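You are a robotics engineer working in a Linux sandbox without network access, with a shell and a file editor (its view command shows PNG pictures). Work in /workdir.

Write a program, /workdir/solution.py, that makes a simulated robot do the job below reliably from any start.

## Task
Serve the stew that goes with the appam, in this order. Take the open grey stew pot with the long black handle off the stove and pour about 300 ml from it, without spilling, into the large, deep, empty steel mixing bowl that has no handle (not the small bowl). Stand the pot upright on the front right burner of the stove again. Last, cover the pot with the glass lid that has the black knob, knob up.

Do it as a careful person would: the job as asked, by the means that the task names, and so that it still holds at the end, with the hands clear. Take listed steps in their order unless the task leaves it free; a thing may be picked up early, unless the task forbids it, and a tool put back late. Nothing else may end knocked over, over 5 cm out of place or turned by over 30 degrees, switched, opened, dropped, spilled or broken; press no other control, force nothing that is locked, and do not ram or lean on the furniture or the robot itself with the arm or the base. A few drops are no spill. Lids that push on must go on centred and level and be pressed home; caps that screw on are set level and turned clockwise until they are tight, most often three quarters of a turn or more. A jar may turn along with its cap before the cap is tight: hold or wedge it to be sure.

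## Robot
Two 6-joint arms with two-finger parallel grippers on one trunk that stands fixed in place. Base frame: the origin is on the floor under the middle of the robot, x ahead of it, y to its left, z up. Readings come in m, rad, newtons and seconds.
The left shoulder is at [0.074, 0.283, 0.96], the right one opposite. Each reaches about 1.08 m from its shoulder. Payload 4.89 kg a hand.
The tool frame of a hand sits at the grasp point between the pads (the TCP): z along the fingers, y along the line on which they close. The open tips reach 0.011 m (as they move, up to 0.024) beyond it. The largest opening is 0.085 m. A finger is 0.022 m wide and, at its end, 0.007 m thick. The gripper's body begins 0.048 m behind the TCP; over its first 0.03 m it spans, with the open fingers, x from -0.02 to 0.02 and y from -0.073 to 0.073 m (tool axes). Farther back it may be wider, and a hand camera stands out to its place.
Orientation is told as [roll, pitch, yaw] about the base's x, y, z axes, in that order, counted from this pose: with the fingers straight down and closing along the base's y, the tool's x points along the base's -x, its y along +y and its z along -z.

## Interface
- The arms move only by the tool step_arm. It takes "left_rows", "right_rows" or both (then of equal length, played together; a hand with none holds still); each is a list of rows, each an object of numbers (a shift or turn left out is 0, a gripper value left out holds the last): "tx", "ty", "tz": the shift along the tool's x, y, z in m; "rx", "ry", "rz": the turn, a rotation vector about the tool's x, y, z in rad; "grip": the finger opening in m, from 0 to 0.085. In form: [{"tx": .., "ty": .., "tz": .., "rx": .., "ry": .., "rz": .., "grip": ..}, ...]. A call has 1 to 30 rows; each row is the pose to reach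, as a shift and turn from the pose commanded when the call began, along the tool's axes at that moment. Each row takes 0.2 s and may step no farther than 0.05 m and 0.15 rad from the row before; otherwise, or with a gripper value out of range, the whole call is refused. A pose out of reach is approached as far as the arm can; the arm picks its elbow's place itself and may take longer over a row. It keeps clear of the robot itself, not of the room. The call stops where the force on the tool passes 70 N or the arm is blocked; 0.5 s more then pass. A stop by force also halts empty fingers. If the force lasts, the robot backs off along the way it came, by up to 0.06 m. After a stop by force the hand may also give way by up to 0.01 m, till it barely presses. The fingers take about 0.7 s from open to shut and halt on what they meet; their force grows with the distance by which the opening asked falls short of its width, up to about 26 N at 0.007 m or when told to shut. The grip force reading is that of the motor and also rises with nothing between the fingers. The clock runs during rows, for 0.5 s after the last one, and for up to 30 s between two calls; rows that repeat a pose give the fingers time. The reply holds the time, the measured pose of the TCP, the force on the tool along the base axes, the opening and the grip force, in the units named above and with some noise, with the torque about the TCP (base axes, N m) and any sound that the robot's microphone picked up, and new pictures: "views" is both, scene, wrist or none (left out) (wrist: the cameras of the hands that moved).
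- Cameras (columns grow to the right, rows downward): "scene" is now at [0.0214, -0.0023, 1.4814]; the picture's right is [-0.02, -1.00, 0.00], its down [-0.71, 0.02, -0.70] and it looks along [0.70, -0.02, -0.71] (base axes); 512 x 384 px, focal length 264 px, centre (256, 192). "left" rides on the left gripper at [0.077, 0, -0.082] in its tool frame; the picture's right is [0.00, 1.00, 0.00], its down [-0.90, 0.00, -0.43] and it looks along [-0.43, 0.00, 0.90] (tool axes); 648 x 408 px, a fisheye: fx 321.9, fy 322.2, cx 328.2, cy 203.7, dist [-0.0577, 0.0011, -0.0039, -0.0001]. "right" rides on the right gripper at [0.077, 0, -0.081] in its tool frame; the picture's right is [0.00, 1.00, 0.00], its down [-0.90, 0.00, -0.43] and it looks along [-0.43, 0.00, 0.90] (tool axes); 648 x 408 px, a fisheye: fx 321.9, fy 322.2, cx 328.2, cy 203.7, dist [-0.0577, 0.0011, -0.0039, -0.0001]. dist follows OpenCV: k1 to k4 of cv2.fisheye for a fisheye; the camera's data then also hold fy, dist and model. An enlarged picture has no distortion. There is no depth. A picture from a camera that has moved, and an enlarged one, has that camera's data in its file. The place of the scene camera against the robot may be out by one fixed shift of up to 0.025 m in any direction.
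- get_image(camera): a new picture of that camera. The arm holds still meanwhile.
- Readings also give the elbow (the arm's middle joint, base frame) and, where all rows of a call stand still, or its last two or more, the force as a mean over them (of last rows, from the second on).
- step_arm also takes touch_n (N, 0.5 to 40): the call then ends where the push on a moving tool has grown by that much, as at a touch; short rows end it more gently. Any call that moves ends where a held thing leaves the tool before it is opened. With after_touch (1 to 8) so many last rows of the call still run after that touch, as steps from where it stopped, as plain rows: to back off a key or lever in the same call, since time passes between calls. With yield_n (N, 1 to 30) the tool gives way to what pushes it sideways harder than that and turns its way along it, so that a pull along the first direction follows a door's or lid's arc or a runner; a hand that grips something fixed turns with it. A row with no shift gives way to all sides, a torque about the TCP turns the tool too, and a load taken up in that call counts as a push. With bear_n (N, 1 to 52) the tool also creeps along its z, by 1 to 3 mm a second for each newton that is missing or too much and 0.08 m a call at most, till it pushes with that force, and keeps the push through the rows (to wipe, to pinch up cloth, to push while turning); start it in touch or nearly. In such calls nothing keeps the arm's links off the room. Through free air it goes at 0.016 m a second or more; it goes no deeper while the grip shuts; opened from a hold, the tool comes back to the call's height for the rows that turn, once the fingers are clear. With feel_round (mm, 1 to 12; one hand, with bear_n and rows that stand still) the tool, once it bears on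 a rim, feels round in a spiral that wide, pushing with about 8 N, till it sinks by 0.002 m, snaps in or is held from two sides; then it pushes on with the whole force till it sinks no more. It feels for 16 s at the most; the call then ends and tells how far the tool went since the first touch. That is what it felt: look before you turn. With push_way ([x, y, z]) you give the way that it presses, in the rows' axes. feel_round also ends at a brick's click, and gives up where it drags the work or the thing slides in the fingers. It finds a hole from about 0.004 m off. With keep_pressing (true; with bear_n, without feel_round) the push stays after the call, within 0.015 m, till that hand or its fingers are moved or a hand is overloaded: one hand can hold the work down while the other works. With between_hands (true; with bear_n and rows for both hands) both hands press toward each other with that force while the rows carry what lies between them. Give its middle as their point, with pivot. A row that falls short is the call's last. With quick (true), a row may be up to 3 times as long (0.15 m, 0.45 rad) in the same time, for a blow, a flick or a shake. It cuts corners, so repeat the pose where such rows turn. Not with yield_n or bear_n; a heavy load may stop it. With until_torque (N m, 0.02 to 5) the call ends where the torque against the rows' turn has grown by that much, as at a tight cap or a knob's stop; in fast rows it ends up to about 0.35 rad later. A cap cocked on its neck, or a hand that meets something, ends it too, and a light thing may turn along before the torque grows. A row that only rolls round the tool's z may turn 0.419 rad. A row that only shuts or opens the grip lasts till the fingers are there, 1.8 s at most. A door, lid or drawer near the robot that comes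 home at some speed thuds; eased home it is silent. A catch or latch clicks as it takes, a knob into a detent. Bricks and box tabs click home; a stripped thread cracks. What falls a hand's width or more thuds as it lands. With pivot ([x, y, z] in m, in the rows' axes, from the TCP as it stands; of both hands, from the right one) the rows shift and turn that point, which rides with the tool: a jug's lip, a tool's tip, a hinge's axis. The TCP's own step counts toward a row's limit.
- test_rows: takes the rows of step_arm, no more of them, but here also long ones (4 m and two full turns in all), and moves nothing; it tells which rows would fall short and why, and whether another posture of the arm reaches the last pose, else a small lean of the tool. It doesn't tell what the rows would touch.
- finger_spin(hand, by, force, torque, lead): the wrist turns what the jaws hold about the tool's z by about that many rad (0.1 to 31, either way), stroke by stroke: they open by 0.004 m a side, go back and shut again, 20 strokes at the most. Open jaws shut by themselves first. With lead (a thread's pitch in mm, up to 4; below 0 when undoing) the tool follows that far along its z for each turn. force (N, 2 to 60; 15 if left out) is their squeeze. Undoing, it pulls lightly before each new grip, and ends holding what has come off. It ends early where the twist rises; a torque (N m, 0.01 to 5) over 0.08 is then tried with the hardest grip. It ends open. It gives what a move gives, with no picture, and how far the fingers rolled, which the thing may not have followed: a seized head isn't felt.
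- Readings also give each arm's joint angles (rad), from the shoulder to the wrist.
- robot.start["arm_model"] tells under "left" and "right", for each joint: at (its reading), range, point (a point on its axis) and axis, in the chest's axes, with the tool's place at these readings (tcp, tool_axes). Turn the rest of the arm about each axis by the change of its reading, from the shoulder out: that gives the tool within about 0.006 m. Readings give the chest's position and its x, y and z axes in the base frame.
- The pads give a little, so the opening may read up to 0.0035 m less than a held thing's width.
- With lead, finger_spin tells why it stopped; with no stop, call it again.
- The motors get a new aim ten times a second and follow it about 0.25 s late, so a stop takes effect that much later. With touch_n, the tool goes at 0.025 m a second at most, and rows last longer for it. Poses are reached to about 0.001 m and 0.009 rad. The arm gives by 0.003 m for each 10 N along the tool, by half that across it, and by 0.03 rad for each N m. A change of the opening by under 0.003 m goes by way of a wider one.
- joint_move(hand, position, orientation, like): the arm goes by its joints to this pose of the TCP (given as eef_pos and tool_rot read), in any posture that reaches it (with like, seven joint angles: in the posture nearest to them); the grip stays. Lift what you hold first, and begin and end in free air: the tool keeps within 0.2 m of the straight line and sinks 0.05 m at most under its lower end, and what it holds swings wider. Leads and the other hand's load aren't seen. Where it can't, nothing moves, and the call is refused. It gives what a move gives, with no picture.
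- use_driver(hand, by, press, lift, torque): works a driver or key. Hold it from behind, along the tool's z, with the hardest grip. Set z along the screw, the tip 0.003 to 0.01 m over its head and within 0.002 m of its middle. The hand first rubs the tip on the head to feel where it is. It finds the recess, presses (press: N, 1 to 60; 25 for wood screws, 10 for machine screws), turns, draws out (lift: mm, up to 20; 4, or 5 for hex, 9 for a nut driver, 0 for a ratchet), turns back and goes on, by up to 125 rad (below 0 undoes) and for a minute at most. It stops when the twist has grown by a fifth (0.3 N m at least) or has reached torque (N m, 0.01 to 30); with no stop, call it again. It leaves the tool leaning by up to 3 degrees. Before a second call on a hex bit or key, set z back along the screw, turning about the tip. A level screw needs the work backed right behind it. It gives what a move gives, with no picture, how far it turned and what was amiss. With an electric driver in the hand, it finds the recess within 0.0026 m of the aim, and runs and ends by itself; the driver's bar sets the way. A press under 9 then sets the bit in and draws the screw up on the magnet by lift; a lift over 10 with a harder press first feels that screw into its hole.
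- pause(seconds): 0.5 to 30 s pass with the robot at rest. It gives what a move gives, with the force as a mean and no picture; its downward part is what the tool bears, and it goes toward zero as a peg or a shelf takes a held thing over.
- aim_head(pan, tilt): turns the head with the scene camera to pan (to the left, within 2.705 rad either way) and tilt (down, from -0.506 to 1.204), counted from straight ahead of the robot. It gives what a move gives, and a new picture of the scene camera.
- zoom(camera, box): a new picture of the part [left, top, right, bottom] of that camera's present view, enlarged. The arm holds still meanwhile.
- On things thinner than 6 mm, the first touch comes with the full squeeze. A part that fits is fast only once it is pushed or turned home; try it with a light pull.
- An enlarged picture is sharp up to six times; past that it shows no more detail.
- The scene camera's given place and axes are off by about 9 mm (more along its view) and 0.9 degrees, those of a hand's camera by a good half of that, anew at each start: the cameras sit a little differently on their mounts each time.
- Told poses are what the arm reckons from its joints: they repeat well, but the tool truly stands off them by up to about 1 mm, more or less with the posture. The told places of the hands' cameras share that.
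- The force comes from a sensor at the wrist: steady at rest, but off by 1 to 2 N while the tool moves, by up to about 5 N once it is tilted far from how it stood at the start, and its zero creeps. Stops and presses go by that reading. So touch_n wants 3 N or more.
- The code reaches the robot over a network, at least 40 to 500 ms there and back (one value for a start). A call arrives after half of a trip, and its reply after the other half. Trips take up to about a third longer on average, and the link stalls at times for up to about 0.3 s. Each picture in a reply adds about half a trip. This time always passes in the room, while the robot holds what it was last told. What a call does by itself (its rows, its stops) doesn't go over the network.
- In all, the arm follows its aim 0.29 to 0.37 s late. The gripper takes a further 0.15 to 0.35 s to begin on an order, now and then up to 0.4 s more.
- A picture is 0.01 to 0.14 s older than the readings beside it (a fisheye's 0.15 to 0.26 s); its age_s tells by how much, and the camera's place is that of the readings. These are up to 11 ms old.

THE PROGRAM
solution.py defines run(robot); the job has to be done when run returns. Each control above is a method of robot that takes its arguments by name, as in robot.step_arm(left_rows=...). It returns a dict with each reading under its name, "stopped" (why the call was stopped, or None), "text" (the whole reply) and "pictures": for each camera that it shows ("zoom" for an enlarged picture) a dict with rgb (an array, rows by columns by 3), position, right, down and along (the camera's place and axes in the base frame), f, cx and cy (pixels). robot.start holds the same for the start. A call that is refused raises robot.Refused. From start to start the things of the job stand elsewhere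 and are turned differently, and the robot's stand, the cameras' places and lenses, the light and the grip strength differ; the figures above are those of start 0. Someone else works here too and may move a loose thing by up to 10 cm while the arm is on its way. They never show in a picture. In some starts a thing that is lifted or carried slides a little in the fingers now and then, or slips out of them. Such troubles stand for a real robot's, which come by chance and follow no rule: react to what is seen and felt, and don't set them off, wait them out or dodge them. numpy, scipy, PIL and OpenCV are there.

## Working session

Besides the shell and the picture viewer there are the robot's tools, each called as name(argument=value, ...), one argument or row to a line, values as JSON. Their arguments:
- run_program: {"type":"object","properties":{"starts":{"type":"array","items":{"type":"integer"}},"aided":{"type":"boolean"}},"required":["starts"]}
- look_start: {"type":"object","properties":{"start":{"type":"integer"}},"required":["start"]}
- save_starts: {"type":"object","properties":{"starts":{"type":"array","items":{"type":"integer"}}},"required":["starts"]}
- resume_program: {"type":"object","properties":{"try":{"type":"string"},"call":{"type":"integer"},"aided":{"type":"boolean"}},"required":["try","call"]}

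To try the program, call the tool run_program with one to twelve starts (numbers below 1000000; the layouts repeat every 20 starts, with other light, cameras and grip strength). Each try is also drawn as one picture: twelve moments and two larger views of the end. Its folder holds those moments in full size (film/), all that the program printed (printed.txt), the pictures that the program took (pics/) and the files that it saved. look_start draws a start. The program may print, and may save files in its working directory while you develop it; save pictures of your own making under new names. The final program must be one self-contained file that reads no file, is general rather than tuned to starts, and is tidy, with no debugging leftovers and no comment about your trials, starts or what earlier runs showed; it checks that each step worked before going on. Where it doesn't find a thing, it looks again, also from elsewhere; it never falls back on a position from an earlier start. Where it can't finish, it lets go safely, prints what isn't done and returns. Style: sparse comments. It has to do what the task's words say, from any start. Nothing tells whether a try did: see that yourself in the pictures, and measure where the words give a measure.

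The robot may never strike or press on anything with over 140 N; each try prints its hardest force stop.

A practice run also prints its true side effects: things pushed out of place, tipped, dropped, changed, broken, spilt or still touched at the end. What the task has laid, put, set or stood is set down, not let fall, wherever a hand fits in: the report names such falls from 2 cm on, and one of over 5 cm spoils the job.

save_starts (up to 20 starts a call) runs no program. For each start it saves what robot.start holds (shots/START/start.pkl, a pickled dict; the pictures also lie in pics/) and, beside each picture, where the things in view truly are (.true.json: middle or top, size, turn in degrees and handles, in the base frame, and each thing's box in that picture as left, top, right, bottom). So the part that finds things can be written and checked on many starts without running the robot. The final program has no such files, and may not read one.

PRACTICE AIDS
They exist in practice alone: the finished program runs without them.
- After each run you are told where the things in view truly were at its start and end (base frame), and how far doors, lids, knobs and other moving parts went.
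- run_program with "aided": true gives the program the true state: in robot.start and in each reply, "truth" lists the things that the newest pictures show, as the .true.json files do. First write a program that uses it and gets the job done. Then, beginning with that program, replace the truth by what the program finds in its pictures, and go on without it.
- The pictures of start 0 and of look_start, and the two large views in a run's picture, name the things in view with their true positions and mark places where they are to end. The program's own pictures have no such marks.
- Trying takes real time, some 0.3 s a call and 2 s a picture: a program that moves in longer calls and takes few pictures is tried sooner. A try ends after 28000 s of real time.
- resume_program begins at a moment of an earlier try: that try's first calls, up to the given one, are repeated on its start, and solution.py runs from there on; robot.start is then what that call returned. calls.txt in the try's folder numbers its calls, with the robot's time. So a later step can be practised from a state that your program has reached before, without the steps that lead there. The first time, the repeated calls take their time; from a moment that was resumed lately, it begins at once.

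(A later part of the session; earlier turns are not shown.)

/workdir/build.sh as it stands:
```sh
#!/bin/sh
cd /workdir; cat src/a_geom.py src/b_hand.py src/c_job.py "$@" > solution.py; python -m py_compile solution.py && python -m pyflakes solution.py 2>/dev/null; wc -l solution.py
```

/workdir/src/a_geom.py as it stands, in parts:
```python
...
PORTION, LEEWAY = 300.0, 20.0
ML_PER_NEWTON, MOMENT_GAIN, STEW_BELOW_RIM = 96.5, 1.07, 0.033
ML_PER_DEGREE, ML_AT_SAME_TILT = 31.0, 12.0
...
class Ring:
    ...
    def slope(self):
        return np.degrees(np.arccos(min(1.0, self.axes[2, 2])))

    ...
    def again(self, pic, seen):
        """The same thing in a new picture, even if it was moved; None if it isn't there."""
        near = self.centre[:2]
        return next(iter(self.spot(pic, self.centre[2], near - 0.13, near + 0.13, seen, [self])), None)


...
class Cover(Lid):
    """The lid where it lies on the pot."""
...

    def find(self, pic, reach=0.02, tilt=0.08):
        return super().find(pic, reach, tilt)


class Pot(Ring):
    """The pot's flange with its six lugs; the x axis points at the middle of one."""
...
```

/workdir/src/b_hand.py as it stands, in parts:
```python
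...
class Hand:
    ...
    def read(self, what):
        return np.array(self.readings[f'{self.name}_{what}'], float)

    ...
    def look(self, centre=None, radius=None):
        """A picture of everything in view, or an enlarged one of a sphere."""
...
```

```bash
cd /workdir && cat src/c_job.py
```

```text
# ---------------------------------------------------------------- the job

# Joint angles that turn the left wrist over, from fingers down to fingers level.
WRIST_TURN = [(-0.1, -0.1, 0, 1.6, 1.3, 0.6, -0.3), (-0.1, -0.1, 0, 1.6, 1.0, 0.25, -0.3),
              (-0.1, -0.1, 0, 1.6, 0.8, -0.25, -0.3), (-0.1, -0.1, 0, 1.6, 0.4, -0.25, -0.3),
              (-0.1, -0.1, 0, 1.6, 0.0, -0.5, -0.3), (-0.1, -0.1, 0, 1.6, 0.0, -1.0, -0.3),
              (-0.1, -0.1, 0, 1.6, 0.0, -1.6, -0.5), (0.1, 0.0, 0, 1.6, 0.0, -2.2, -0.7)]
WRIST_DOWN = (-0.1, -0.2, 0, 1.47, 1.26, 1.57, -0.1)
LEFT_REST, RIGHT_REST = np.array([0.5, 0.35, 1.3]), np.array([0.3, -0.6, 1.25])
STOVE_VIEWS = np.array([[0.6, 0.33, 1.3], [0.6, 0.12, 1.3], [0.6, 0.55, 1.3]])
COUNTER_VIEWS = np.array([[0.48, -0.25, 1.27], [0.55, -0.5, 1.22], [0.55, -0.02, 1.22]])
CARRY_HEIGHT, READY_TILT, FIRST_TILT = 0.05, 13.0, 26.5


class Job:
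    def __init__(self, robot):
        readings = dict(robot.start)
        self.left, self.right = Hand(robot, 'left', readings), Hand(robot, 'right', readings)
        self.troubles = (Trouble, robot.Refused)
        self.bowl = self.pot = self.burner = self.hold = None
        self.poured, self.tilt = 0.0, FIRST_TILT
        self.stands, self.covered, self.at_stove = True, False, False

    def run(self):
        try:
            self.persist(self.serve, 6)
            self.persist(self.cover_pot, 15)
        except self.troubles:
            steps = {'pouring the stew': self.served(), 'standing the pot on its burner': self.stands,
                     'covering the pot': self.covered}
            print('Not done:', ', '.join(step for step, done in steps.items() if not done) or 'clearing the hands')
        else:
            print(f'Done: about {self.poured:.0f} ml served, the pot is back on its burner and covered.')

    def persist(self, step, attempts):
        for remaining in reversed(range(attempts)):
            try:
                return step()
            except self.troubles as trouble:
                print(f'Trouble: {trouble}')
                if not remaining or self.at_stove:
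                    raise

    def served(self):
        return self.poured > PORTION - LEEWAY

    def on_burner(self, pot):
        return np.linalg.norm(pot.centre - self.burner) < 0.02 and pot.slope() < 6

    # ---- finding things

    def search(self, kind, z):
        """Find a thing on the counter with the right hand's camera, and confirm it from close by."""
        hand = self.right
        for view in COUNTER_VIEWS:
            hand.move(view, DOWN)
            for guess in kind.spot(hand.look(), z, (0.3, -0.85), (0.85, 0.25), 0.5):
                hand.move(np.r_[guess.centre[:2], z + 0.22], DOWN)
                thing = guess.again(hand.look(), 0.75)
                if thing:
                    return thing
        raise Trouble(f"the {kind.__name__.lower()} wasn't found")

    def watch_stove(self):
        self.right.watch(self.pot.centre + [-0.1, -0.24, 0.28], self.pot.centre + 0.03 * UP)

    def see(self, guess):
        """The pot as the right hand sees it near the guess, or None."""
        for turns in 0.07 * heading([[0, 1.6, 3.1, 4.7], [0.8, 2.4, 3.9, 5.5]]):
            pic = self.right.look(guess.centre, guess.radius + 0.045)
            for turn in (np.zeros(3), *turns):
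                pot = guess.moved(0, turn).find(pic, 0.03, 0.1).find(pic, 0.008, 0.1)
                if pot.seen > 0.8:
                    return pot
        return None

    def pot_from_above(self):
        """Pictures of the pot with the wrist rolled three ways, each with the pot as it shows there."""
        hand = self.left
        for view in STOVE_VIEWS:
            hand.move(view, leaning(0, 5))
            for pot in Pot.spot(hand.look(), POT_Z, (0.5, -0.05), (0.98, 0.7), 0.35):
                sights = []
                for roll in (-90, 0, 90):
                    R = leaning(0, 15, roll)
                    hand.move(pot.centre - [0.04, 0, 0] - 0.17 * R[:, 2], R)
                    pic = hand.look(pot.centre - [0.03, 0, 0], 0.17)
                    pot = pot.again(pic, 0.8)
                    if not pot:
                        break
                    sights.append((pic, pot))
                else:
                    return sights
        raise Trouble("the pot wasn't found")

    def measure_pot(self, sights):
        """Add a view from the front, and fix the pot, its handle, its burner and both cameras' mounts."""
        left, right, pot = self.left, self.right, sights[-1][1]
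        self.pot = pot
        self.watch_stove()
        left.move(pot.centre + [-0.18, 0, 0.085], leaning(5, 82, 180))
        front = left.look(pot.centre - [0.02, 0, 0.04], 0.17)
        views = [(pic, seen.trace(pic, 0.001)[1]) for pic, seen in (*sights, (front, pot.find(front)))]
        pot, mount = pot.fit(views, calibrate=True)
        if pot.seen < 0.8:
            raise Trouble('the pot was moved')
        left.mount = left.mount + mount
        pics = [remounted(pic, mount) for pic, _ in views]
        self.pot = pot.turned_to_handle(pics[:3])
        if self.burner is None:
            self.burner = pot.burner(pics)
        self.stands = self.on_burner(pot)

        pic = right.look(pot.centre, 0.13)
        seen = pot.find(pic)
        if seen.seen < 0.7 or np.linalg.norm(seen.centre - pot.centre) > 0.025:
            raise Trouble('the pot was moved')
        view = pic, seen.trace(pic, 0.001)[1]
        right.mount = right.mount + pot.fit([view], shift=0.0005, tilt=0.003, turn=0.003, calibrate=True)[1]

    def bowl_stays(self):
        """Look at the bowl again; tells whether it is still where it was."""
        old = self.bowl.centre
        for eye in ([0, -0.19, 0.33], [0.08, -0.14, 0.36], [-0.08, -0.2, 0.33]):
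            self.right.watch(old + eye, old + [0, 0.05, 0.02])
            for centre in circle_centres(self.right.look(), BOWL_R, old[2], old[:2] - 0.12, old[:2] + 0.12, 0.45):
                stays = flat(centre - old) < 0.012
                self.bowl = self.bowl if stays else Bowl(centre)
                return stays
        self.bowl = None
        raise Trouble('the bowl is out of sight')

    # ---- the pot

    def serve(self):
        if not self.served() and not self.bowl:
            self.bowl = self.search(Bowl, BOWL_Z)
        self.right.move(RIGHT_REST, DOWN)
        sights = self.pot_from_above()
        self.left.move(LEFT_REST, DOWN)
        self.at_stove = True
        self.left.postures(WRIST_TURN)
        try:
            self.measure_pot(sights)
            if not (self.served() and self.stands):
                self.take_pot()
            if not self.served():
                self.pour()
        finally:
            try:
                if self.hold:
                    self.return_pot()
            finally:
                self.clear_stove()

    def clear_stove(self):
        """Take both hands away, the left one empty and pointing down again."""
        hand = self.left
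        if self.hold and self.holds_pot():
            hand.move(hand.aim[0] - 0.3 * UP, step=0.002, touch=7)
            self.leave_handle()
        elif self.hold:
            self.hold = None
            hand.move(hand.aim[0] - 0.07 * hand.aim[1][:, 2], step=0.01)
        self.right.move(RIGHT_REST, DOWN)
        hand.move(np.r_[hand.aim[0][:2], 1.25], grip=0.085)
        hand.postures([*WRIST_TURN[::-1], WRIST_DOWN])
        self.at_stove = False

    def holds_pot(self):
        return self.left.read('opening') > HandleGrip.SQUEEZE + 0.001 and self.left.read('finger_force') > 8

    def seat_grip(self, grip):
        """Feel for the pot's wall and the ledge under the handle, and shut the fingers there."""
        hand, below = self.left, grip.LEDGE + 0.005
        if hand.move(*grip.pose(grip.WALL + 0.01, below), step=0.005, touch=4):
            return False
        if not hand.move(*grip.pose(grip.WALL - 0.007, below), step=0.001, touch=3):
            return False
        out = grip.corner(hand)[0] + 0.002
        hand.move(*grip.pose(out, below))
        if not hand.move(*grip.pose(out, grip.LEDGE - 0.007), step=0.001, touch=3):
            return False
        below = grip.corner(hand)[1]
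        if out > grip.WALL + 0.006 or below > grip.LEDGE + 0.0035:
            return False
        hand.play([grip.pose(out, below, roll) for roll in (51, 48, 46, 44, 43)])
        return hand.grip(grip.SQUEEZE) < 0.073 and self.holds_pot()

    def leave_handle(self):
        hand, grip = self.left, HandleGrip(self.hold.thing() if self.hold else self.pot)
        self.hold = None
        hand.grip(float(np.clip(hand.read('opening') + 0.004, grip.OPENING, 0.085)))
        out, below = grip.corner(hand)
        low = max(below, grip.LEDGE) + 0.005
        hand.move(*grip.pose(out + 0.004, low, 55), step=0.003, turn=0.06)
        hand.move(*grip.pose(0.22, low, 55), step=0.02)
        hand.move(*grip.pose(0.23, -0.05))

    def take_pot(self):
        hand, grip = self.left, HandleGrip(self.pot)
        path = [grip.pose(0.23, -0.05), grip.pose(0.21, grip.LEDGE + 0.005), grip.pose(0.09, grip.LEDGE, 43)]
        if not hand.reaches(path):
            raise Trouble("the pot's handle is out of reach")
        hand.move(*path[0], grip=grip.OPENING)
        blocked = hand.move(*path[1], step=0.005, touch=8)
        empty, seen = hand.load(), self.see(self.pot)
        if blocked or not seen or flat(seen.centre - self.pot.centre) > 0.004:
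            raise Trouble('the pot was moved')
        if self.seat_grip(grip):
            self.hold, self.stands = Hold(hand, self.pot), False
            p, R = hand.aim
            hand.move(p + 0.014 * UP, rot(0.04 * np.cross(UP, grip.way)) @ R, step=0.003, turn=0.01)
            if hand.load() - empty > 12:
                hand.move(p + CARRY_HEIGHT * UP, step=0.006, gently=True)
                self.check_hold()
                return
            hand.move(p, R, step=0.003, turn=0.01, touch=10)
        self.leave_handle()
        raise Trouble("the pot's handle wasn't gripped well")

    def check_hold(self, slack=0.0):
        """Measure how the pot sits in the fingers. Tells whether it has slid by more than the slack (degrees)."""
        expected = self.hold.thing()
        seen = self.see(expected)
        if not seen and not self.holds_pot():
            raise Trouble('the pot is no longer in the hand')
        slid = bool(seen) and np.degrees(np.linalg.norm(rotvec(seen.axes @ expected.axes.T))) > slack
        if slid:
            self.hold = Hold(self.left, seen)
        return slid

    def weigh(self):
        """The stew in the held pot (ml, up to a constant), told by the moment on the hand and by the force."""
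        hand, pot = self.left, self.hold.thing()
        lever = (pot.centre - STEW_BELOW_RIM * pot.axes[:, 2] - hand.pose()[0]) * [1, 1, 0]
        force, moment = np.mean([(hand.load(), hand.read('moment') @ np.cross(UP, lever)) for _ in range(3)], 0)
        return ML_PER_NEWTON * np.array([MOMENT_GAIN * moment / (lever @ lever), force])

    def pouring(self, yaw, tilt, height=None):
        """The hand's pose with the pot's far lip over the middle of the bowl."""
        way = heading(self.pot.handle())
        turn = rot(UP * np.radians(yaw)) @ rot(np.cross(way, UP) * np.radians(tilt))
        lip = self.bowl.centre + (0.116 - 0.001 * tilt) * UP
        if height is not None:
            lip[2] = height
        return self.hold.pose(lip + POT_R * turn @ way, turn @ self.pot.axes)

    def carry_to_bowl(self):
        """Bring the pot, level, over the bowl. Returns how far it is turned."""
        hand, high = self.left, self.burner[2] + CARRY_HEIGHT
        for _ in range(6):
            if not self.bowl_stays():
                continue
            for yaw in np.array([116, 101, 86, 131, 71]) - np.degrees(self.pot.handle()):
                if hand.reaches([self.pouring(yaw, 0, high), self.pouring(yaw, READY_TILT), self.pouring(yaw, 38)]):
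                    break
            else:
                raise Trouble('the bowl is out of reach')
            hand.move(*self.pouring(yaw, 0, high), step=0.025, turn=0.04, gently=True)
            self.check_hold()
            if self.bowl_stays():
                return yaw
        raise Trouble("the bowl doesn't stay in place")

    def raise_pot(self):
        """Level the pot at carrying height."""
        pot = self.hold.thing()
        axes = rot(UP * (pot.handle() - self.pot.handle())) @ self.pot.axes
        centre = np.r_[pot.centre[:2], self.burner[2] + CARRY_HEIGHT]
        self.left.move(*self.hold.pose(centre, axes), step=0.012, turn=0.03, gently=True)

    def ready_to_pour(self, yaw):
        """Lower the pot to the bowl and make sure of both. Returns how far it is turned, and its weighing."""
        for _ in range(6):
            self.left.move(*self.pouring(yaw, READY_TILT), step=0.012, turn=0.03, gently=True)
            weighing = self.weigh()
            if not self.bowl_stays():
                self.raise_pot()
                yaw = self.carry_to_bowl()
            elif not self.check_hold(slack=1.5):
                return yaw, weighing
        raise Trouble("the pot and the bowl don't stay in place")

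    def pour(self):
        """Pour about half, weigh, and top up. The moment is the finer gauge, unless the pot slides meanwhile."""
        ramp = (1 - np.cos(np.linspace(0, np.pi, 12)[1:])) / 2
        shares, yaw = np.r_[ramp, np.ones(8), ramp[-2::-1], 0], self.carry_to_bowl()
        for _ in range(7):
            yaw, before = self.ready_to_pour(yaw)
            self.left.play([self.pouring(yaw, tilt) for tilt in READY_TILT + shares * (self.tilt - READY_TILT)])
            by_moment, by_force = before - self.weigh()
            self.poured += by_force if self.check_hold(slack=1.5) else by_moment
            if self.served():
                return
            self.tilt += np.clip((PORTION - self.poured - ML_AT_SAME_TILT) / ML_PER_DEGREE, 0.2, 5)
        raise Trouble(f'only about {self.poured:.0f} ml came out')

    def over_burner(self, height):
        """The hand's pose with the pot this high over its burner, turned as it first stood if the arm allows."""
        for yaw in np.radians([0, -10, -20, 10]):
            axes = rot(UP * yaw) @ self.pot.axes
            path = [self.hold.pose(self.burner + z * UP, axes) for z in (height, -0.02)]
            if self.left.reaches(path):
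                return path[0]
        raise Trouble('the burner is out of reach')

    def return_pot(self):
        hand = self.left
        if not self.holds_pot():
            raise Trouble('the pot is no longer in the hand')
        self.raise_pot()
        hand.move(*self.over_burner(CARRY_HEIGHT), step=0.025, turn=0.04, gently=True)
        self.watch_stove()
        self.check_hold()
        hand.move(*self.over_burner(0.012), step=0.008, turn=0.03, gently=True)
        self.check_hold()
        hand.move(*self.over_burner(0.008), step=0.002, turn=0.02)
        if not hand.move(hand.aim[0] - 0.028 * UP, step=0.001, touch=7):
            raise Trouble("the pot didn't meet the burner")
        pot = self.hold.thing()
        self.leave_handle()
        pot = self.see(pot)
        if not (pot and self.on_burner(pot)):
            raise Trouble("the pot doesn't stand well on its burner")
        self.pot, self.stands = pot, True

    # ---- the lid

    def knob_attitude(self, hand, point):
        """The left hand leans to reach far, with its camera on the upper side."""
        return DOWN if hand is self.right else leaning(hand.azimuth(point) - 20, 25, 180)

    def take_lid(self, hand, lid):
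        """Grip the knob and lift the lid clear. Returns the hold."""
        R = self.knob_attitude(hand, lid.centre)
        hand.move(lid.knob() + 0.13 * UP, R, grip=0.085)
        for _ in range(6):
            if not hand.reaches([(lid.knob(), R), (lid.knob() + 0.13 * UP, R)]):
                raise Trouble('the lid is out of reach')
            hand.move(lid.knob() + 0.07 * UP)
            found = lid.again(hand.look(), 0.5)
            if not found:
                raise Trouble('the lid is not where it was')
            still, lid = flat(found.centre - lid.centre) < 0.004, found
            if still:
                break
        empty = hand.load()
        hand.settle()
        hand.move(lid.knob() + 0.025 * UP)
        if hand.move(lid.knob(), step=0.004, touch=4):
            hand.move(hand.aim[0] + 0.003 * UP)
        if hand.aim[0][2] > lid.knob()[2] + 0.008 or not 0.04 < hand.grip(0.0) < 0.056:
            raise Trouble("the lid's knob was missed")
        hold = Hold(hand, lid)
        hand.move(hand.aim[0] + 0.03 * UP, step=0.008)
        if hand.load() - empty < 2:
            raise Trouble("the lid doesn't hang free")
        return hold

    def put_lid(self, hold, centre, via=()):
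        """Carry the lid over the spot in one go, and lower it, level, till it rests."""
        hand, lid = hold.hand, hold.thing()
        turn = self.knob_attitude(hand, centre) @ self.knob_attitude(hand, lid.centre).T
        level = turn @ rot(np.cross(lid.axes[:, 2], UP)) @ lid.axes
        hand.settle()
        hand.move(*hold.pose(centre + 0.04 * UP, level), via=via, gently=True)
        if not hand.move(hand.aim[0] - 0.065 * UP, step=0.003, touch=4):
            raise Trouble('the lid found no support')
        hand.grip(0.085)

    def free_hand(self, hand):
        """Set down what the hand may still hold, open it and raise it."""
        if 0.02 < hand.read('opening') < 0.07:
            hand.move(np.r_[hand.aim[0][:2], LID_Z + 0.03], step=0.003, touch=4)
        hand.grip(0.085)
        hand.move(hand.aim[0] + np.clip(1.19 - hand.aim[0][2], 0, 0.12) * UP, step=0.02)

    def lid_within_reach(self):
        """Find the lid; where it lies too far for the left hand, the right one moves it towards the bowl."""
        lid = self.search(Lid, LID_Z)
        if flat(lid.centre - self.left.base) < 0.97:
            return lid
        try:
            hold = self.take_lid(self.right, lid)
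            spot = hold.thing().centre - 0.03 * UP
            spot[0] = min(spot[0], self.bowl.centre[0])
            while flat(spot - self.left.base) > 0.93 and flat(spot - self.bowl.centre) > 0.24:
                spot[1] += 0.005
            self.put_lid(hold, spot)
        finally:
            self.free_hand(self.right)
        return self.search(Lid, LID_Z)

    def lid_on_pot(self):
        """Look down on the pot. Returns the lid if it lies there."""
        hand, centre = self.left, self.pot.centre
        hand.move(centre + 0.16 * UP, self.knob_attitude(hand, centre))
        lid = Cover(centre).again(hand.look(), 0.6)
        self.covered = bool(lid) and np.linalg.norm(lid.centre - centre) < 0.012 and lid.slope() < 8
        return lid

    def lay_lid(self, lid):
        hand, rim = self.left, self.pot.centre
        try:
            hold = self.take_lid(hand, lid)
            start, way = hand.aim[0], (hand.aim[0] - rim) * [1, 1, 0]
            via = [start + 0.1 * UP, rim + 0.11 * UP + way * 0.25 / flat(way)] if flat(way) > 0.25 else []
            self.put_lid(hold, rim, via)
        finally:
            self.free_hand(hand)

    def cover_pot(self):
        self.right.move(RIGHT_REST, DOWN)
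        lid = self.lid_on_pot()
        if not self.covered:
            if not lid:
                lid = self.lid_within_reach()
                self.right.move(RIGHT_REST, DOWN)
            self.lay_lid(lid)
            self.lid_on_pot()
        if not self.covered:
            raise Trouble("the lid doesn't sit well on the pot")


def run(robot):
    Job(robot).run()
```

```bash
cd /workdir && cat dev/t_cover.py; echo ------; cat dev/faults.py; echo ------; cat dev/sum.sh; echo -----; cat dev/level.py; ls runs | tail -20
```

```text
import pickle, re, sys, glob
exec(open('src/a_geom.py').read())
np.set_printoptions(precision=1, suppress=True, linewidth=200)
for run in ['runs/027_start32', 'runs/027_start33', 'runs/027_start34', 'runs/026_start23', 'runs/026_start17', 'runs/026_start27', 'runs/024_start30']:
    last = None; print(run)
    for l in open(run + '/log.txt'):
        if ' look ' in l: last = l.split()[-1]
        if ' POT ' in l: burner = np.array([float(x) for x in re.findall(r'-?\d+\.?\d*', l.split('burner')[1])[:3]]) / 1000
        if 'again Cover' in l:
            pic = pickle.load(open(f'{run}/{last}.pkl', 'rb')); out = ''
            for tilt in (0.01, 0.03):
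                Cover.find = lambda s, pic, t=tilt: Ring.find(s, pic, 0.02, t)
                r = Cover(burner).again(pic, 0.4)
                out += '   %s n%s %.2f' % ((r.centre - burner) * 1000, np.degrees(r.axes[:2, 2]), r.seen) if r else '   None'
            print(last, 'h %.0f' % ((pic['position'][2] - burner[2]) * 1000), out)
------


# ---- injected faults
_N = {}
def _nth(name): _N[name] = _N.get(name, 0) + 1; return _N[name]
def _patch(name):
    def deco(g):
        f = getattr(Job, name); setattr(Job, name, lambda j, *a, **k: g(j, lambda *b, **c: f(j, *b, **c), *a, **k))
    return deco
@_patch('seat_grip')
def _(j, f, grip):
    r = f(grip)
    return r and _nth('seat') > 1
@_patch('bowl_stays')
def _(j, f):
    n = _nth('bowl')
    if n in (1, 5):
        log('FAULT bowl'); j.bowl = Bowl(j.bowl.centre + ([0.06, 0.07, 0] if n == 1 else [-0.05, 0.03, 0]))
    return f()
@_patch('return_pot')
def _(j, f):
    if _nth('return') > 1: return f()
    true, g = j.burner, j.on_burner
    j.burner = true + [-0.015, -0.018, 0]; log('FAULT burner')
    j.on_burner = lambda pot: False
    try: return f()
    finally: j.burner = true; del j.on_burner
@_patch('put_lid')
def _(j, f, hold, centre, via=()):
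    if hold.hand is j.left and _nth('lid') == 1:
        log('FAULT lid'); centre = centre + [0.01, -0.024, 0]
    return f(hold, centre, via)
------
#!/bin/sh
# usage: sum.sh run...   short digest of a try
for r in "$@"; do echo "== $r"; grep -E 'HOLD|WEIGH|RAISED|=> None|DONE (pour|lid_on|seat)|play 2 0.0|reaches False|4 True left' runs/$r/log.txt | sed 's/ sag.*//; s/seen 0.00//; s/None //g; s/False //; s/^[0-9]* *//; s/ F\[.*open/ open/' | tr -s ' ' | awk '/^HOLD/{k=$2$3$4$5; if (k==last) next; last=k} {print}' | cut -c1-130; done
-----
"""Independent check of the amount: stew depth below the rim in the first and last stove picture of a try."""
import sys, glob, json, re
exec(open('/workdir/src/a_geom.py').read())
def load(f):
    pic = {k: np.array(v) if isinstance(v, list) else v for k, v in json.load(open(f)).items()}
    pic['rgb'] = cv2.imread(f[:-4] + 'png')[:, :, ::-1].copy(); pic['tool'] = np.eye(3)
    return pic
def wall(d): return 0.084 + (d - 0.027) * 0.33
def depth(pic, pot):
    ways = heading(np.radians(np.arange(360.0))); ds = np.arange(0.015, 0.055, 0.0001)
    P = pot.centre - ds[:, None, None] * UP + wall(ds)[:, None, None] * ways
    t = (pot.centre[2] - P[-60, :, 2]) / (pic['position'][2] - P[-60, :, 2])
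    Q = P[-60] + t[:, None] * (pic['position'] - P[-60])
    vis = np.hypot(*(Q - pot.centre)[:, :2].T) < 0.06
    g = np.nan_to_num(gaussian_filter(sample(pic, P[:, vis], 0.7), (5, 1), order=(1, 0)))
    k = np.median(g, 1).argmax()
    return ds[k]
for run in sys.argv[1:]:
    out = []
    files = [f for f in sorted(glob.glob(run + '/pics/*_zoom.json'))]
    way = np.array([0.1, 0.24, -0.28])
    pics = [p for p in map(load, files) if p['position'][1] < 0.2 and p['position'][0] > 0.55 and abs(p['position'][2] - 1.31) < 0.015 and p['along'][0] > 0.15]
    for pic in (pics[0], pics[-1]):
        fits = [Pot(pic['position'] + way + s, rot(UP * np.radians(140))).find(pic).find(pic, 0.008) for s in ([0, 0, 0], [0.012, 0.005, 0])]
        pot = max(fits, key=lambda p: p.seen); out.append((depth(pic, pot), pot.seen))
    (d0, s0), (d1, s1) = out
    said = re.findall(r'about (\d+) ml', open(run + '/printed.txt').read())
    print(run, 'depth %.1f -> %.1f mm (seen %.2f %.2f)  level says %.0f ml, weighing says %s' % (d0 * 1e3, d1 * 1e3, s0, s1, np.pi * wall((d0 + d1) / 2) ** 2 * (d1 - d0) * 1e6, said[-1:] ))
022_start28
023_start21
023_start24
023_start25
024_start22
024_start23
024_start27
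024_start30
024_start31
024_start37
025_start27
026_start17
026_start23
026_start26
026_start27
026_start28
026_start29
027_start32
027_start33
027_start34
```

```bash
cd /workdir && cat dev/debug.py
```

```text
# ---- development log
import time as _time, pickle as _pickle
np.set_printoptions(precision=1, suppress=True, linewidth=200)
_T0 = _time.time(); _LOG = open('log.txt', 'w', buffering=1); _PICS = []
def log(*a): print(round(_time.time() - _T0), *a, file=_LOG)
def desc(r):
    if r is None: return 'None'
    return f"{type(r).__name__} {r.centre*1000} n{np.degrees(r.axes[:2,2])} yaw {np.degrees(np.arctan2(r.axes[1,0], r.axes[0,0])):.1f} seen {r.seen:.2f}"
def _wrap(cls, name, after):
    f = getattr(cls, name)
    def g(self, *a, **k):
        try: r = f(self, *a, **k)
        except Exception as e:
            log(name, 'RAISED', repr(e)); raise
        after(self, r, *a, **k); return r
    setattr(cls, name, g)
def _state(h):
    p, R = h.pose()
    return f"{h.name} t{h.readings['clock']} p{p*1000} F{h.read('contact_force')} M{h.read('moment')} open {h.read('opening')*1000:.1f} ff {h.read('finger_force'):.0f} sag {(p-h.aim[0])*1000} {np.degrees(rotvec(R@h.aim[1].T))} q{h.read('joint angles')}"
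def _played(h, r, poses, grip=None, touch=None):
    snd = [l for l in h.readings['text'].split('\n') if 'sound' in l.lower() or 'hear' in l.lower() or 'microphone' in l.lower()]
    log('  play', len(poses), grip, touch, r, _state(h), *snd)
_wrap(Hand, 'play', _played)
_wrap(Hand, 'load', lambda h, r, *a: log('  load', round(float(r), 2), h.readings['clock'], h.readings[h.name + '_mean force'], h.readings[h.name + '_moment']))
def _looked(h, pic, *a):
    _PICS.append(1); _pickle.dump(pic, open(f'p{len(_PICS):02d}_{h.name}.pkl', 'wb')); log('  look', f'p{len(_PICS):02d}_{h.name}')
_wrap(Hand, 'look', _looked)
_wrap(Hand, 'reaches', lambda h, r, *a: log('  reaches', r))
_wrap(Ring, 'find', lambda s, r, *a, **k: log('    find', desc(s), '->', desc(r)))
_wrap(Ring, 'again', lambda s, r, *a, **k: log('  again', desc(r)))
_wrap(HandleGrip, 'corner', lambda s, r, *a: log('  corner', np.array(r) * 1000))
_wrap(Job, 'measure_pot', lambda j, r, *a: log('POT', desc(j.pot), 'burner', j.burner * 1000, 'mount', j.left.mount[:3] * 1000, np.degrees(j.left.mount[3:]), 'RMOUNT', j.right.mount[:3] * 1000, np.degrees(j.right.mount[3:])))
_wrap(Job, 'see', lambda j, r, g, *a: log('  see', desc(g), '=>', desc(r)))
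_wrap(Ring, 'fit', lambda s, r, v, **k: k.get('calibrate') and log('  calib', desc(r[0])))
_wrap(Job, 'check_hold', lambda j, r, **k: log('HOLD', j.hold.centre * 1000, np.degrees(rotvec(j.hold.axes)), desc(j.hold.thing())))
for _n in ('search', 'seat_grip', 'take_pot', 'carry_to_bowl', 'pour', 'return_pot', 'take_lid', 'put_lid', 'cover_pot', 'bowl_stays', 'lid_on_pot', 'lay_lid', 'serve', 'clear_stove', 'free_hand'):
    if hasattr(Job, _n): _wrap(Job, _n, lambda j, r, *a, _n=_n, **k: log('DONE', _n, desc(r) if isinstance(r, Ring) else '' if isinstance(r, Hold) else r, round(j.poured)))
_wrap(Job, 'weigh', lambda j, r: log('WEIGH', r, 'tilt', round(j.tilt, 2), 'poured', round(j.poured)))
```

```bash
cd /workdir && cp -r src dev/src_027 && python - <<'E'
import re
p='src/a_geom.py'; s=open(p).read()
s=s.replace('''

    def find(self, pic, reach=0.02, tilt=0.08):
        return super().find(pic, reach, tilt)
''','\n')
open(p,'w').write(s)
p='src/c_job.py'; s=open(p).read()
s=s.replace('''        lid = Cover(centre).again(hand.look(), 0.6)
        self.covered = bool(lid) and np.linalg.norm(lid.centre - centre) < 0.012 and lid.slope() < 8
''','''        lid = Cover(centre).again(hand.look(), 0.45)
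        self.covered = bool(lid) and np.linalg.norm(lid.centre - centre) < 0.012
''')
s=s.replace("found = lid.again(hand.look(), 0.5)","found = lid.again(hand.look(), 0.45)")
open(p,'w').write(s)
E
sed -n '/^class Cover/,/^class Pot/p' src/a_geom.py; time python dev/t_cover.py
```

```text
class Cover(Lid):
    """The lid where it lies on the pot."""

    def looks_right(self, pic):
        """The knob shows dark against the stew."""
        return self.moved(0.03 * UP).tone(pic, 0.002, 0.02) < self.tone(pic, 0.045, 0.065) - 0.3


class Pot(Ring):
runs/027_start32
p56_left h 260    [  5.1 -18.1   1.7] n[ 0.3 -0.5] 0.73   [  5.1 -20.8   2. ] n[ 0.1 -4.4] 0.79
p57_left h 260    [  5.3 -18.8   1.3] n[ 0.3 -0.5] 0.69   [  5.4 -21.5   1.6] n[ 0.4 -4.5] 0.80
p58_left h 215    [  5.6 -18.    2.1] n[0.8 0.2] 0.62   [  8.1 -16.8   1.8] n[3.9 1.8] 0.67
p59_left h 212    [  6.6 -19.3   0.5] n[ 0.6 -0.3] 0.60   [  7.9 -17.2   2.6] n[3.4 3. ] 0.66
p60_left h 209    [  6.4 -19.7   0.6] n[ 0.6 -0.7] 0.61   [  7.  -20.    0.2] n[ 1.7 -1.4] 0.60
p61_left h 204    [  6.3 -19.3   0.9] n[ 0.7 -0.9] 0.53   [  7.  -19.7   0.1] n[ 1.9 -1.7] 0.54
p62_left h 261    [  3.4 -19.1   1.6] n[ 0.2 -0.6] 0.68   [  3.4 -21.7   1.9] n[-0.1 -4.5] 0.78
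p63_left h 216    [  4.  -19.2   2.5] n[0.9 0.1] 0.63   [  6.4 -17.9   2.3] n[4.1 1.7] 0.69
p64_left h 213    [  4.7 -19.9   1.6] n[0.8 0.2] 0.59   [  6.1 -18.1   3. ] n[3.4 2.8] 0.64
p65_left h 210    [  5.2 -20.5   0.7] n[ 0.7 -0.5] 0.60   [  5.9 -20.7   0.2] n[ 1.6 -1. ] 0.61
p66_left h 206    [  4.7 -20.5   0. ] n[ 0.7 -0.8] 0.53   [  5.5 -20.8  -0.6] n[ 1.8 -1.6] 0.54
p67_left h 260    [ -3.  -29.9  -1.6] n[ 0.1 -0.8] 0.53   [ -3.5 -33.2   0.1] n[-0.3 -5.7] 0.72
p68_left h 213    [ -2.5 -29.3   2.6] n[ 0.8 -0.4] 0.66   [ -0.9 -29.    2.3] n[ 2.7 -0. ] 0.67
p69_left h 213    [ -1.8 -30.1   1.5] n[ 0.8 -0.8] 0.62   [ -0.3 -32.2   0.3] n[ 2.7 -3.6] 0.67
p70_left h 260    [ -4.2 -34.   -2.1] n[-0.  -1.1] 0.51   [ -5.  -37.8   0.3] n[-0.8 -6.9] 0.73
p71_left h 213    [ -3.6 -33.2   2.4] n[ 0.7 -0.5] 0.62   [ -1.2 -34.4   1.4] n[ 3.5 -2.1] 0.65
p72_left h 261    [-2.3 -0.9 -0.4] n[0.6 0.6] 0.84   [-1.2  1.1  0. ] n[2.3 3.6] 0.89
runs/027_start33
p56_left h 266    [  5.8 -20.4   1.9] n[ 0.1 -0.6] 0.76   [  5.5 -22.7   2.4] n[-0.6 -4.3] 0.76
p57_left h 266    [  6.1 -20.7   1.5] n[ 0.1 -0.6] 0.74   [  5.9 -23.4   2. ] n[-0.4 -4.7] 0.77
p58_left h 221    [  5.9 -20.1   2.7] n[0.7 0.1] 0.66   [  9.5 -19.    2. ] n[5.3 1.6] 0.72
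p59_left h 219    [  7.2 -21.2   0.4] n[-0.   0.1] 0.57   [ 10.1 -20.1   2. ] n[5.5 0.8] 0.67
p60_left h 266    [ 2.6 -5.4 -0.9] n[0.6 0.6] 0.86   [ 3.6 -3.2 -0.4] n[2.3 4. ] 0.95
runs/027_start34
p56_left h 276    [  5.2 -21.5   3.2] n[ 0.5 -0.4] 0.71   [  6.1 -23.3   3.1] n[ 1.8 -3.2] 0.74
p57_left h 276    [  6.  -22.7   2.5] n[ 0.5 -0.4] 0.72   [  6.7 -24.7   2.3] n[ 1.6 -3.6] 0.76
p58_left h 230    [  6.3 -22.1   2.9] n[1.3 0.3] 0.66   [  8.4 -21.1   2.5] n[4.  1.6] 0.73
p59_left h 230    [  6.2 -21.8   2.7] n[ 1.3 -0.2] 0.66   [  8.7 -21.5   1.9] n[4.7 0.3] 0.74
p60_left h 274    [-0.4 -3.8 -0.2] n[0.6 1. ] 0.92   [ 0.1 -1.8  0.6] n[1.5 4.4] 0.92
runs/026_start23
p44_left h 264    [ 1.5 -0.1  1.7] n[0.4 1. ] 0.88   [1.8 1.9 2.5] n[0.8 4.1] 0.89
runs/026_start17
p35_left h 276    [ 3.5 -2.2  0.9] n[0.8 0.4] 0.93   [ 4.9 -0.5  0.8] n[3.2 2.9] 0.93
runs/026_start27
p31_left h 275    [-3.8 -0.1 -0.5] n[0.4 0.9] 0.85   [-3.4  1.4 -0.1] n[1.  3.6] 0.87
runs/024_start30
p31_left h 258    [ 1.4 -2.3  0.1] n[0.7 0.6] 0.92   [ 2.5 -0.9  0.2] n[2.3 2.7] 0.91
real	0m22.757s
user	0m37.246s
sys	0m1.330s
```

```bash
cd /workdir && time python dev/level.py runs/026_* runs/024_start22 runs/024_start27 runs/024_start3* runs/027_*; cat runs/026_start26/printed.txt; ls runs/026_start26
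```

```text
runs/026_start17 depth 29.9 -> 40.9 mm (seen 1.00 0.99)  level says 260 ml, weighing says ['285']
runs/026_start23 depth 28.8 -> 40.2 mm (seen 1.00 0.98)  level says 268 ml, weighing says ['297']
runs/026_start26 depth 29.5 -> 41.5 mm (seen 1.00 0.99)  level says 284 ml, weighing says ['291']
runs/026_start27 depth 28.8 -> 41.2 mm (seen 1.00 1.00)  level says 292 ml, weighing says ['285']
runs/026_start28 depth 30.0 -> 41.2 mm (seen 1.00 0.99)  level says 265 ml, weighing says ['293']
runs/026_start29 depth 29.1 -> 40.9 mm (seen 1.00 0.98)  level says 278 ml, weighing says ['294']
runs/024_start22 depth 29.7 -> 41.5 mm (seen 1.00 0.84)  level says 280 ml, weighing says ['318']
runs/024_start27 depth 29.2 -> 40.4 mm (seen 1.00 0.76)  level says 264 ml, weighing says ['312']
runs/024_start30 depth 29.6 -> 42.2 mm (seen 1.00 0.83)  level says 299 ml, weighing says ['292']
runs/024_start31 depth 28.9 -> 41.8 mm (seen 1.00 0.84)  level says 305 ml, weighing says ['278']
runs/024_start37 depth 29.5 -> 42.9 mm (seen 1.00 0.87)  level says 319 ml, weighing says ['314']
runs/027_start32 depth 29.4 -> 41.2 mm (seen 1.00 1.00)  level says 279 ml, weighing says ['302']
runs/027_start33 depth 28.4 -> 40.3 mm (seen 1.00 0.99)  level says 279 ml, weighing says ['287']
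runs/027_start34 depth 28.5 -> 40.5 mm (seen 1.00 0.99)  level says 282 ml, weighing says ['324']
Done: about 291 ml served, the pot is back on its burner and covered.
calls.txt
film
film.png
log.txt
p01_right.pkl
p02_right.pkl
p03_left.pkl
p04_left.pkl
p05_left.pkl
p06_left.pkl
p07_left.pkl
p08_right.pkl
p09_right.pkl
p10_right.pkl
p11_right.pkl
p12_right.pkl
p13_right.pkl
p14_right.pkl
p15_right.pkl
p16_right.pkl
p17_right.pkl
p18_right.pkl
p19_right.pkl
p20_right.pkl
p21_right.pkl
p22_right.pkl
p23_left.pkl
p24_right.pkl
p25_right.pkl
p26_left.pkl
p27_left.pkl
p28_left.pkl
pics
printed.txt
solution.py
real	1m0.419s
user	0m57.361s
sys	0m8.898s
```

```bash
cd /workdir && sed -i 's/STEW_BELOW_RIM = 96.5, 1.07/STEW_BELOW_RIM = 93.5, 1.07/' src/a_geom.py && ./build.sh && python -m pyflakes solution.py; grep -n "ML_PER_NEWTON" solution.py; grep -nE "open\(|pickle|truth|log\(" solution.py; awk 'length>120' solution.py | wc -l
```

```text
897 solution.py
20:ML_PER_NEWTON, MOMENT_GAIN, STEW_BELOW_RIM = 93.5, 1.07, 0.033
708:        return ML_PER_NEWTON * np.array([MOMENT_GAIN * moment / (lever @ lever), force])
95:    image = gaussian_filter(np.log(pic['rgb'].mean(2, dtype=np.float32) + 12), blur)
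0
python3.13: No module named pyflakes
```

run_program(
  starts=[40,41,42,43,44,45],
)

```text
start 40: the program ran to its end; ended at 274 s after 158 calls; force stops 0; side effects: none; picture: runs/028_start40/film.png
truly, at the start (base frame, m): stew pot middle [0.743, 0.354, 0.985], turned -90.0 degrees; steel mixing bowl middle [0.545, 0.046, 0.847], turned 88.0 degrees; large glass lid middle [0.531, -0.365, 0.829], turned -78.0 degrees; front right burner knob middle [0.616, 0.34, 0.854], turned to 0.0 degrees (shut 0.0, open 150.0); back right burner knob middle [0.616, 0.46, 0.854], turned to 0.0 degrees (shut 0.0, open 150.0)
truly, at the end (base frame, m): stew pot middle [0.757, 0.356, 0.985], turned -90.0 degrees; steel mixing bowl middle [0.545, 0.046, 0.847], turned 88.0 degrees; large glass lid middle [0.79, 0.345, 1.051], turned -25.0 degrees; pan support middle [0.794, 0.348, 0.917], turned -44.0 degrees; burner head middle [0.792, 0.35, 0.909], turned 48.0 degrees; pan support middle [1.027, 0.35, 0.916], turned -60.0 degrees; burner head middle [1.027, 0.35, 0.909], turned 0.0 degrees; front right burner knob middle [0.616, 0.34, 0.854], turned to 0.0 degrees (shut 0.0, open 150.0); back right burner knob middle [0.616, 0.46, 0.854], turned to 0.0 degrees (shut 0.0, open 150.0); fluted dinner plate middle [0.758, 0.721, 0.949], turned -90.0 degrees
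truly, parts that move: front right burner knob turns from 0 (shut) to 150 (open) degrees: 0 at the start, 0 to 0 on the way, 0 at the end; back right burner knob turns from 0 (shut) to 150 (open) degrees: 0 at the start, 0 to 0 on the way, 0 at the end; back left burner knob turns from 0 (shut) to 150 (open) degrees: 150 at the start, 150 to 150 on the way, 150 at the end; front left burner knob turns from 0 (shut) to 150 (open) degrees: 0 at the start, 0 to 0 on the way, 0 at the end; top drawer slides from 0 (shut) to 475 (open) mm: 0 at the start, 0 to 0 on the way, 0 at the end; second drawer slides from 0 (shut) to 475 (open) mm: 0 at the start, 0 to 0 on the way, 0 at the end
Done: about 310 ml served, the pot is back on its burner and covered.

start 41: the program ran to its end; ended at 308 s after 161 calls; force stops 0; side effects: none; picture: runs/028_start41/film.png
truly, at the start (base frame, m): stew pot middle [0.793, 0.304, 0.985], turned -90.0 degrees; steel mixing bowl middle [0.606, -0.114, 0.847], turned -113.0 degrees; large glass lid middle [0.592, -0.423, 0.829], turned -170.0 degrees; front right burner knob middle [0.666, 0.29, 0.854], turned to 0.0 degrees (shut 0.0, open 150.0); back right burner knob middle [0.666, 0.41, 0.854], turned to 0.0 degrees (shut 0.0, open 150.0); pan support middle [0.842, 0.3, 0.917], turned -44.0 degrees
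truly, at the end (base frame, m): stew pot middle [0.806, 0.308, 0.985], turned -90.0 degrees; steel mixing bowl middle [0.606, -0.114, 0.847], turned -113.0 degrees; large glass lid middle [0.84, 0.296, 1.052], turned -125.0 degrees; pan support middle [0.843, 0.298, 0.917], turned -43.0 degrees; burner head middle [0.842, 0.3, 0.909], turned 48.0 degrees; pan support middle [1.077, 0.3, 0.916], turned -60.0 degrees; burner head middle [1.077, 0.3, 0.909], turned 0.0 degrees; front right burner knob middle [0.666, 0.29, 0.854], turned to 0.0 degrees (shut 0.0, open 150.0); back right burner knob middle [0.666, 0.41, 0.854], turned to 0.0 degrees (shut 0.0, open 150.0); fluted dinner plate middle [0.808, 0.671, 0.949], turned -90.0 degrees; appam pancake middle [0.806, 0.675, 0.948]; back left burner knob middle [0.666, 0.54, 0.854], turned to 150.0 degrees (shut 0.0, open 150.0); pan support middle [0.842, 0.65, 0.916], turned -70.0 degrees
truly, parts that move: front right burner knob turns from 0 (shut) to 150 (open) degrees: 0 at the start, 0 to 0 on the way, 0 at the end; back right burner knob turns from 0 (shut) to 150 (open) degrees: 0 at the start, 0 to 0 on the way, 0 at the end; back left burner knob turns from 0 (shut) to 150 (open) degrees: 150 at the start, 150 to 150 on the way, 150 at the end; front left burner knob turns from 0 (shut) to 150 (open) degrees: 0 at the start, 0 to 0 on the way, 0 at the end; top drawer slides from 0 (shut) to 475 (open) mm: 0 at the start, 0 to 0 on the way, 0 at the end; second drawer slides from 0 (shut) to 475 (open) mm: 0 at the start, 0 to 0 on the way, 0 at the end
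Done: about 292 ml served, the pot is back on its burner and covered.

start 42: the program ran to its end; ended at 327 s after 161 calls; force stops 0; side effects: none; picture: runs/028_start42/film.png
truly, at the start (base frame, m): stew pot middle [0.743, 0.304, 0.985], turned -90.0 degrees; steel mixing bowl middle [0.605, 0.025, 0.847], turned 95.0 degrees; large glass lid middle [0.553, -0.472, 0.829], turned -67.0 degrees; front right burner knob middle [0.616, 0.29, 0.854], turned to 0.0 degrees (shut 0.0, open 150.0); back right burner knob middle [0.616, 0.41, 0.854], turned to 0.0 degrees (shut 0.0, open 150.0)
truly, at the end (base frame, m): stew pot middle [0.756, 0.31, 0.985], turned -90.0 degrees; steel mixing bowl middle [0.605, 0.025, 0.847], turned 95.0 degrees; large glass lid middle [0.788, 0.301, 1.052], turned -17.0 degrees; pan support middle [0.791, 0.301, 0.917], turned -44.0 degrees; burner head middle [0.792, 0.3, 0.909], turned 48.0 degrees; pan support middle [1.027, 0.3, 0.916], turned -60.0 degrees; burner head middle [1.027, 0.3, 0.909], turned 0.0 degrees; front right burner knob middle [0.616, 0.29, 0.854], turned to 0.0 degrees (shut 0.0, open 150.0); back right burner knob middle [0.616, 0.41, 0.854], turned to 0.0 degrees (shut 0.0, open 150.0); fluted dinner plate middle [0.758, 0.671, 0.949], turned -90.0 degrees; appam pancake middle [0.756, 0.675, 0.948]; pan support middle [0.792, 0.65, 0.916], turned -70.0 degrees; back left burner knob middle [0.616, 0.54, 0.854], turned to 150.0 degrees (shut 0.0, open 150.0); burner head middle [0.792, 0.65, 0.909], turned -30.0 degrees
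truly, parts that move: front right burner knob turns from 0 (shut) to 150 (open) degrees: 0 at the start, 0 to 0 on the way, 0 at the end; back right burner knob turns from 0 (shut) to 150 (open) degrees: 0 at the start, 0 to 0 on the way, 0 at the end; back left burner knob turns from 0 (shut) to 150 (open) degrees: 150 at the start, 150 to 150 on the way, 150 at the end; front left burner knob turns from 0 (shut) to 150 (open) degrees: 0 at the start, 0 to 0 on the way, 0 at the end; top drawer slides from 0 (shut) to 475 (open) mm: 0 at the start, 0 to 0 on the way, 0 at the end; second drawer slides from 0 (shut) to 475 (open) mm: 0 at the start, 0 to 0 on the way, 0 at the end
Done: about 306 ml served, the pot is back on its burner and covered.

start 43: the program ran to its end; ended at 272 s after 161 calls; force stops 0; side effects: none; picture: runs/028_start43/film.png
truly, at the start (base frame, m): stew pot middle [0.693, 0.254, 0.985], turned -90.0 degrees; steel mixing bowl middle [0.547, -0.04, 0.847], turned -12.0 degrees; large glass lid middle [0.507, -0.485, 0.829], turned 158.0 degrees; front right burner knob middle [0.566, 0.24, 0.854], turned to 0.0 degrees (shut 0.0, open 150.0)
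truly, at the end (base frame, m): stew pot middle [0.707, 0.26, 0.985], turned -91.0 degrees; steel mixing bowl middle [0.547, -0.04, 0.847], turned -12.0 degrees; large glass lid middle [0.745, 0.248, 1.051], turned -155.0 degrees; pan support middle [0.741, 0.25, 0.917], turned -44.0 degrees; burner head middle [0.742, 0.25, 0.909], turned 48.0 degrees; pan support middle [0.977, 0.25, 0.916], turned -60.0 degrees; burner head middle [0.977, 0.25, 0.909], turned 0.0 degrees; front right burner knob middle [0.566, 0.24, 0.854], turned to 0.0 degrees (shut 0.0, open 150.0); back right burner knob middle [0.566, 0.36, 0.854], turned to 0.0 degrees (shut 0.0, open 150.0); fluted dinner plate middle [0.708, 0.621, 0.949], turned -90.0 degrees; appam pancake middle [0.706, 0.625, 0.948]; pan support middle [0.742, 0.6, 0.916], turned -70.0 degrees; burner head middle [0.742, 0.6, 0.909], turned -30.0 degrees; back left burner knob middle [0.566, 0.49, 0.854], turned to 150.0 degrees (shut 0.0, open 150.0)
truly, parts that move: front right burner knob turns from 0 (shut) to 150 (open) degrees: 0 at the start, 0 to 0 on the way, 0 at the end; back right burner knob turns from 0 (shut) to 150 (open) degrees: 0 at the start, 0 to 0 on the way, 0 at the end; back left burner knob turns from 0 (shut) to 150 (open) degrees: 150 at the start, 150 to 150 on the way, 150 at the end; front left burner knob turns from 0 (shut) to 150 (open) degrees: 0 at the start, 0 to 0 on the way, 0 at the end; top drawer slides from 0 (shut) to 475 (open) mm: 0 at the start, 0 to 0 on the way, 0 at the end; second drawer slides from 0 (shut) to 475 (open) mm: 0 at the start, 0 to 0 on the way, 0 at the end
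Done: about 280 ml served, the pot is back on its burner and covered.

start 44: the program ran to its end; ended at 281 s after 164 calls; force stops 0; side effects: none; picture: runs/028_start44/film.png
truly, at the start (base frame, m): stew pot middle [0.793, 0.255, 0.985], turned -90.0 degrees; steel mixing bowl middle [0.609, -0.071, 0.847], turned -122.0 degrees; large glass lid middle [0.638, -0.324, 0.829], turned -88.0 degrees; front right burner knob middle [0.666, 0.24, 0.854], turned to 0.0 degrees (shut 0.0, open 150.0); back right burner knob middle [0.666, 0.36, 0.854], turned to 0.0 degrees (shut 0.0, open 150.0); pan support middle [0.842, 0.25, 0.917], turned -44.0 degrees
truly, at the end (base frame, m): stew pot middle [0.808, 0.259, 0.985], turned -90.0 degrees; steel mixing bowl middle [0.609, -0.071, 0.847], turned -122.0 degrees; large glass lid middle [0.842, 0.247, 1.052], turned -51.0 degrees; pan support middle [0.843, 0.249, 0.917], turned -44.0 degrees; burner head middle [0.842, 0.25, 0.909], turned 48.0 degrees; pan support middle [1.077, 0.25, 0.916], turned -60.0 degrees; burner head middle [1.077, 0.25, 0.909], turned 0.0 degrees; front right burner knob middle [0.666, 0.24, 0.854], turned to 0.0 degrees (shut 0.0, open 150.0); back right burner knob middle [0.666, 0.36, 0.854], turned to 0.0 degrees (shut 0.0, open 150.0); fluted dinner plate middle [0.808, 0.621, 0.949], turned -90.0 degrees; appam pancake middle [0.806, 0.625, 0.948]; pan support middle [0.842, 0.6, 0.916], turned -70.0 degrees
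truly, parts that move: front right burner knob turns from 0 (shut) to 150 (open) degrees: 0 at the start, 0 to 0 on the way, 0 at the end; back right burner knob turns from 0 (shut) to 150 (open) degrees: 0 at the start, 0 to 0 on the way, 0 at the end; back left burner knob turns from 0 (shut) to 150 (open) degrees: 150 at the start, 150 to 150 on the way, 150 at the end; front left burner knob turns from 0 (shut) to 150 (open) degrees: 0 at the start, 0 to 0 on the way, 0 at the end; top drawer slides from 0 (shut) to 475 (open) mm: 0 at the start, 0 to 0 on the way, 0 at the end; second drawer slides from 0 (shut) to 475 (open) mm: 0 at the start, 0 to 0 on the way, 0 at the end
Trouble: the lid doesn't hang free
Done: about 301 ml served, the pot is back on its burner and covered.

start 45: the program ran to its end; ended at 285 s after 140 calls; force stops 0; side effects: none; picture: runs/028_start45/film.png
truly, at the start (base frame, m): stew pot middle [0.693, 0.305, 0.985], turned -90.0 degrees; steel mixing bowl middle [0.494, -0.013, 0.847], turned -84.0 degrees; large glass lid middle [0.49, -0.304, 0.829], turned 28.0 degrees; back right burner knob middle [0.566, 0.41, 0.854], turned to 0.0 degrees (shut 0.0, open 150.0); front right burner knob middle [0.566, 0.29, 0.854], turned to 0.0 degrees (shut 0.0, open 150.0); back left burner knob middle [0.566, 0.54, 0.854], turned to 150.0 degrees (shut 0.0, open 150.0); pan support middle [0.742, 0.3, 0.917], turned -44.0 degrees; burner head middle [0.742, 0.3, 0.909], turned 48.0 degrees
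truly, at the end (base frame, m): stew pot middle [0.708, 0.31, 0.985], turned -90.0 degrees; steel mixing bowl middle [0.494, -0.013, 0.847], turned -84.0 degrees; large glass lid middle [0.742, 0.298, 1.052], turned 77.0 degrees; pan support middle [0.743, 0.3, 0.917], turned -44.0 degrees; burner head middle [0.742, 0.3, 0.909], turned 48.0 degrees; pan support middle [0.977, 0.3, 0.916], turned -60.0 degrees; burner head middle [0.977, 0.3, 0.909], turned 0.0 degrees; front right burner knob middle [0.566, 0.29, 0.854], turned to 0.0 degrees (shut 0.0, open 150.0); back right burner knob middle [0.566, 0.41, 0.854], turned to 0.0 degrees (shut 0.0, open 150.0); fluted dinner plate middle [0.708, 0.671, 0.949], turned -90.0 degrees; appam pancake middle [0.706, 0.675, 0.948]; pan support middle [0.742, 0.65, 0.916], turned -70.0 degrees
truly, parts that move: back right burner knob turns from 0 (shut) to 150 (open) degrees: 0 at the start, 0 to 0 on the way, 0 at the end; front right burner knob turns from 0 (shut) to 150 (open) degrees: 0 at the start, 0 to 0 on the way, 0 at the end; back left burner knob turns from 0 (shut) to 150 (open) degrees: 150 at the start, 150 to 150 on the way, 150 at the end; front left burner knob turns from 0 (shut) to 150 (open) degrees: 0 at the start, 0 to 0 on the way, 0 at the end; top drawer slides from 0 (shut) to 475 (open) mm: 0 at the start, 0 to 0 on the way, 0 at the end; second drawer slides from 0 (shut) to 475 (open) mm: 0 at the start, 0 to 0 on the way, 0 at the end
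Done: about 312 ml served, the pot is back on its burner and covered.
```

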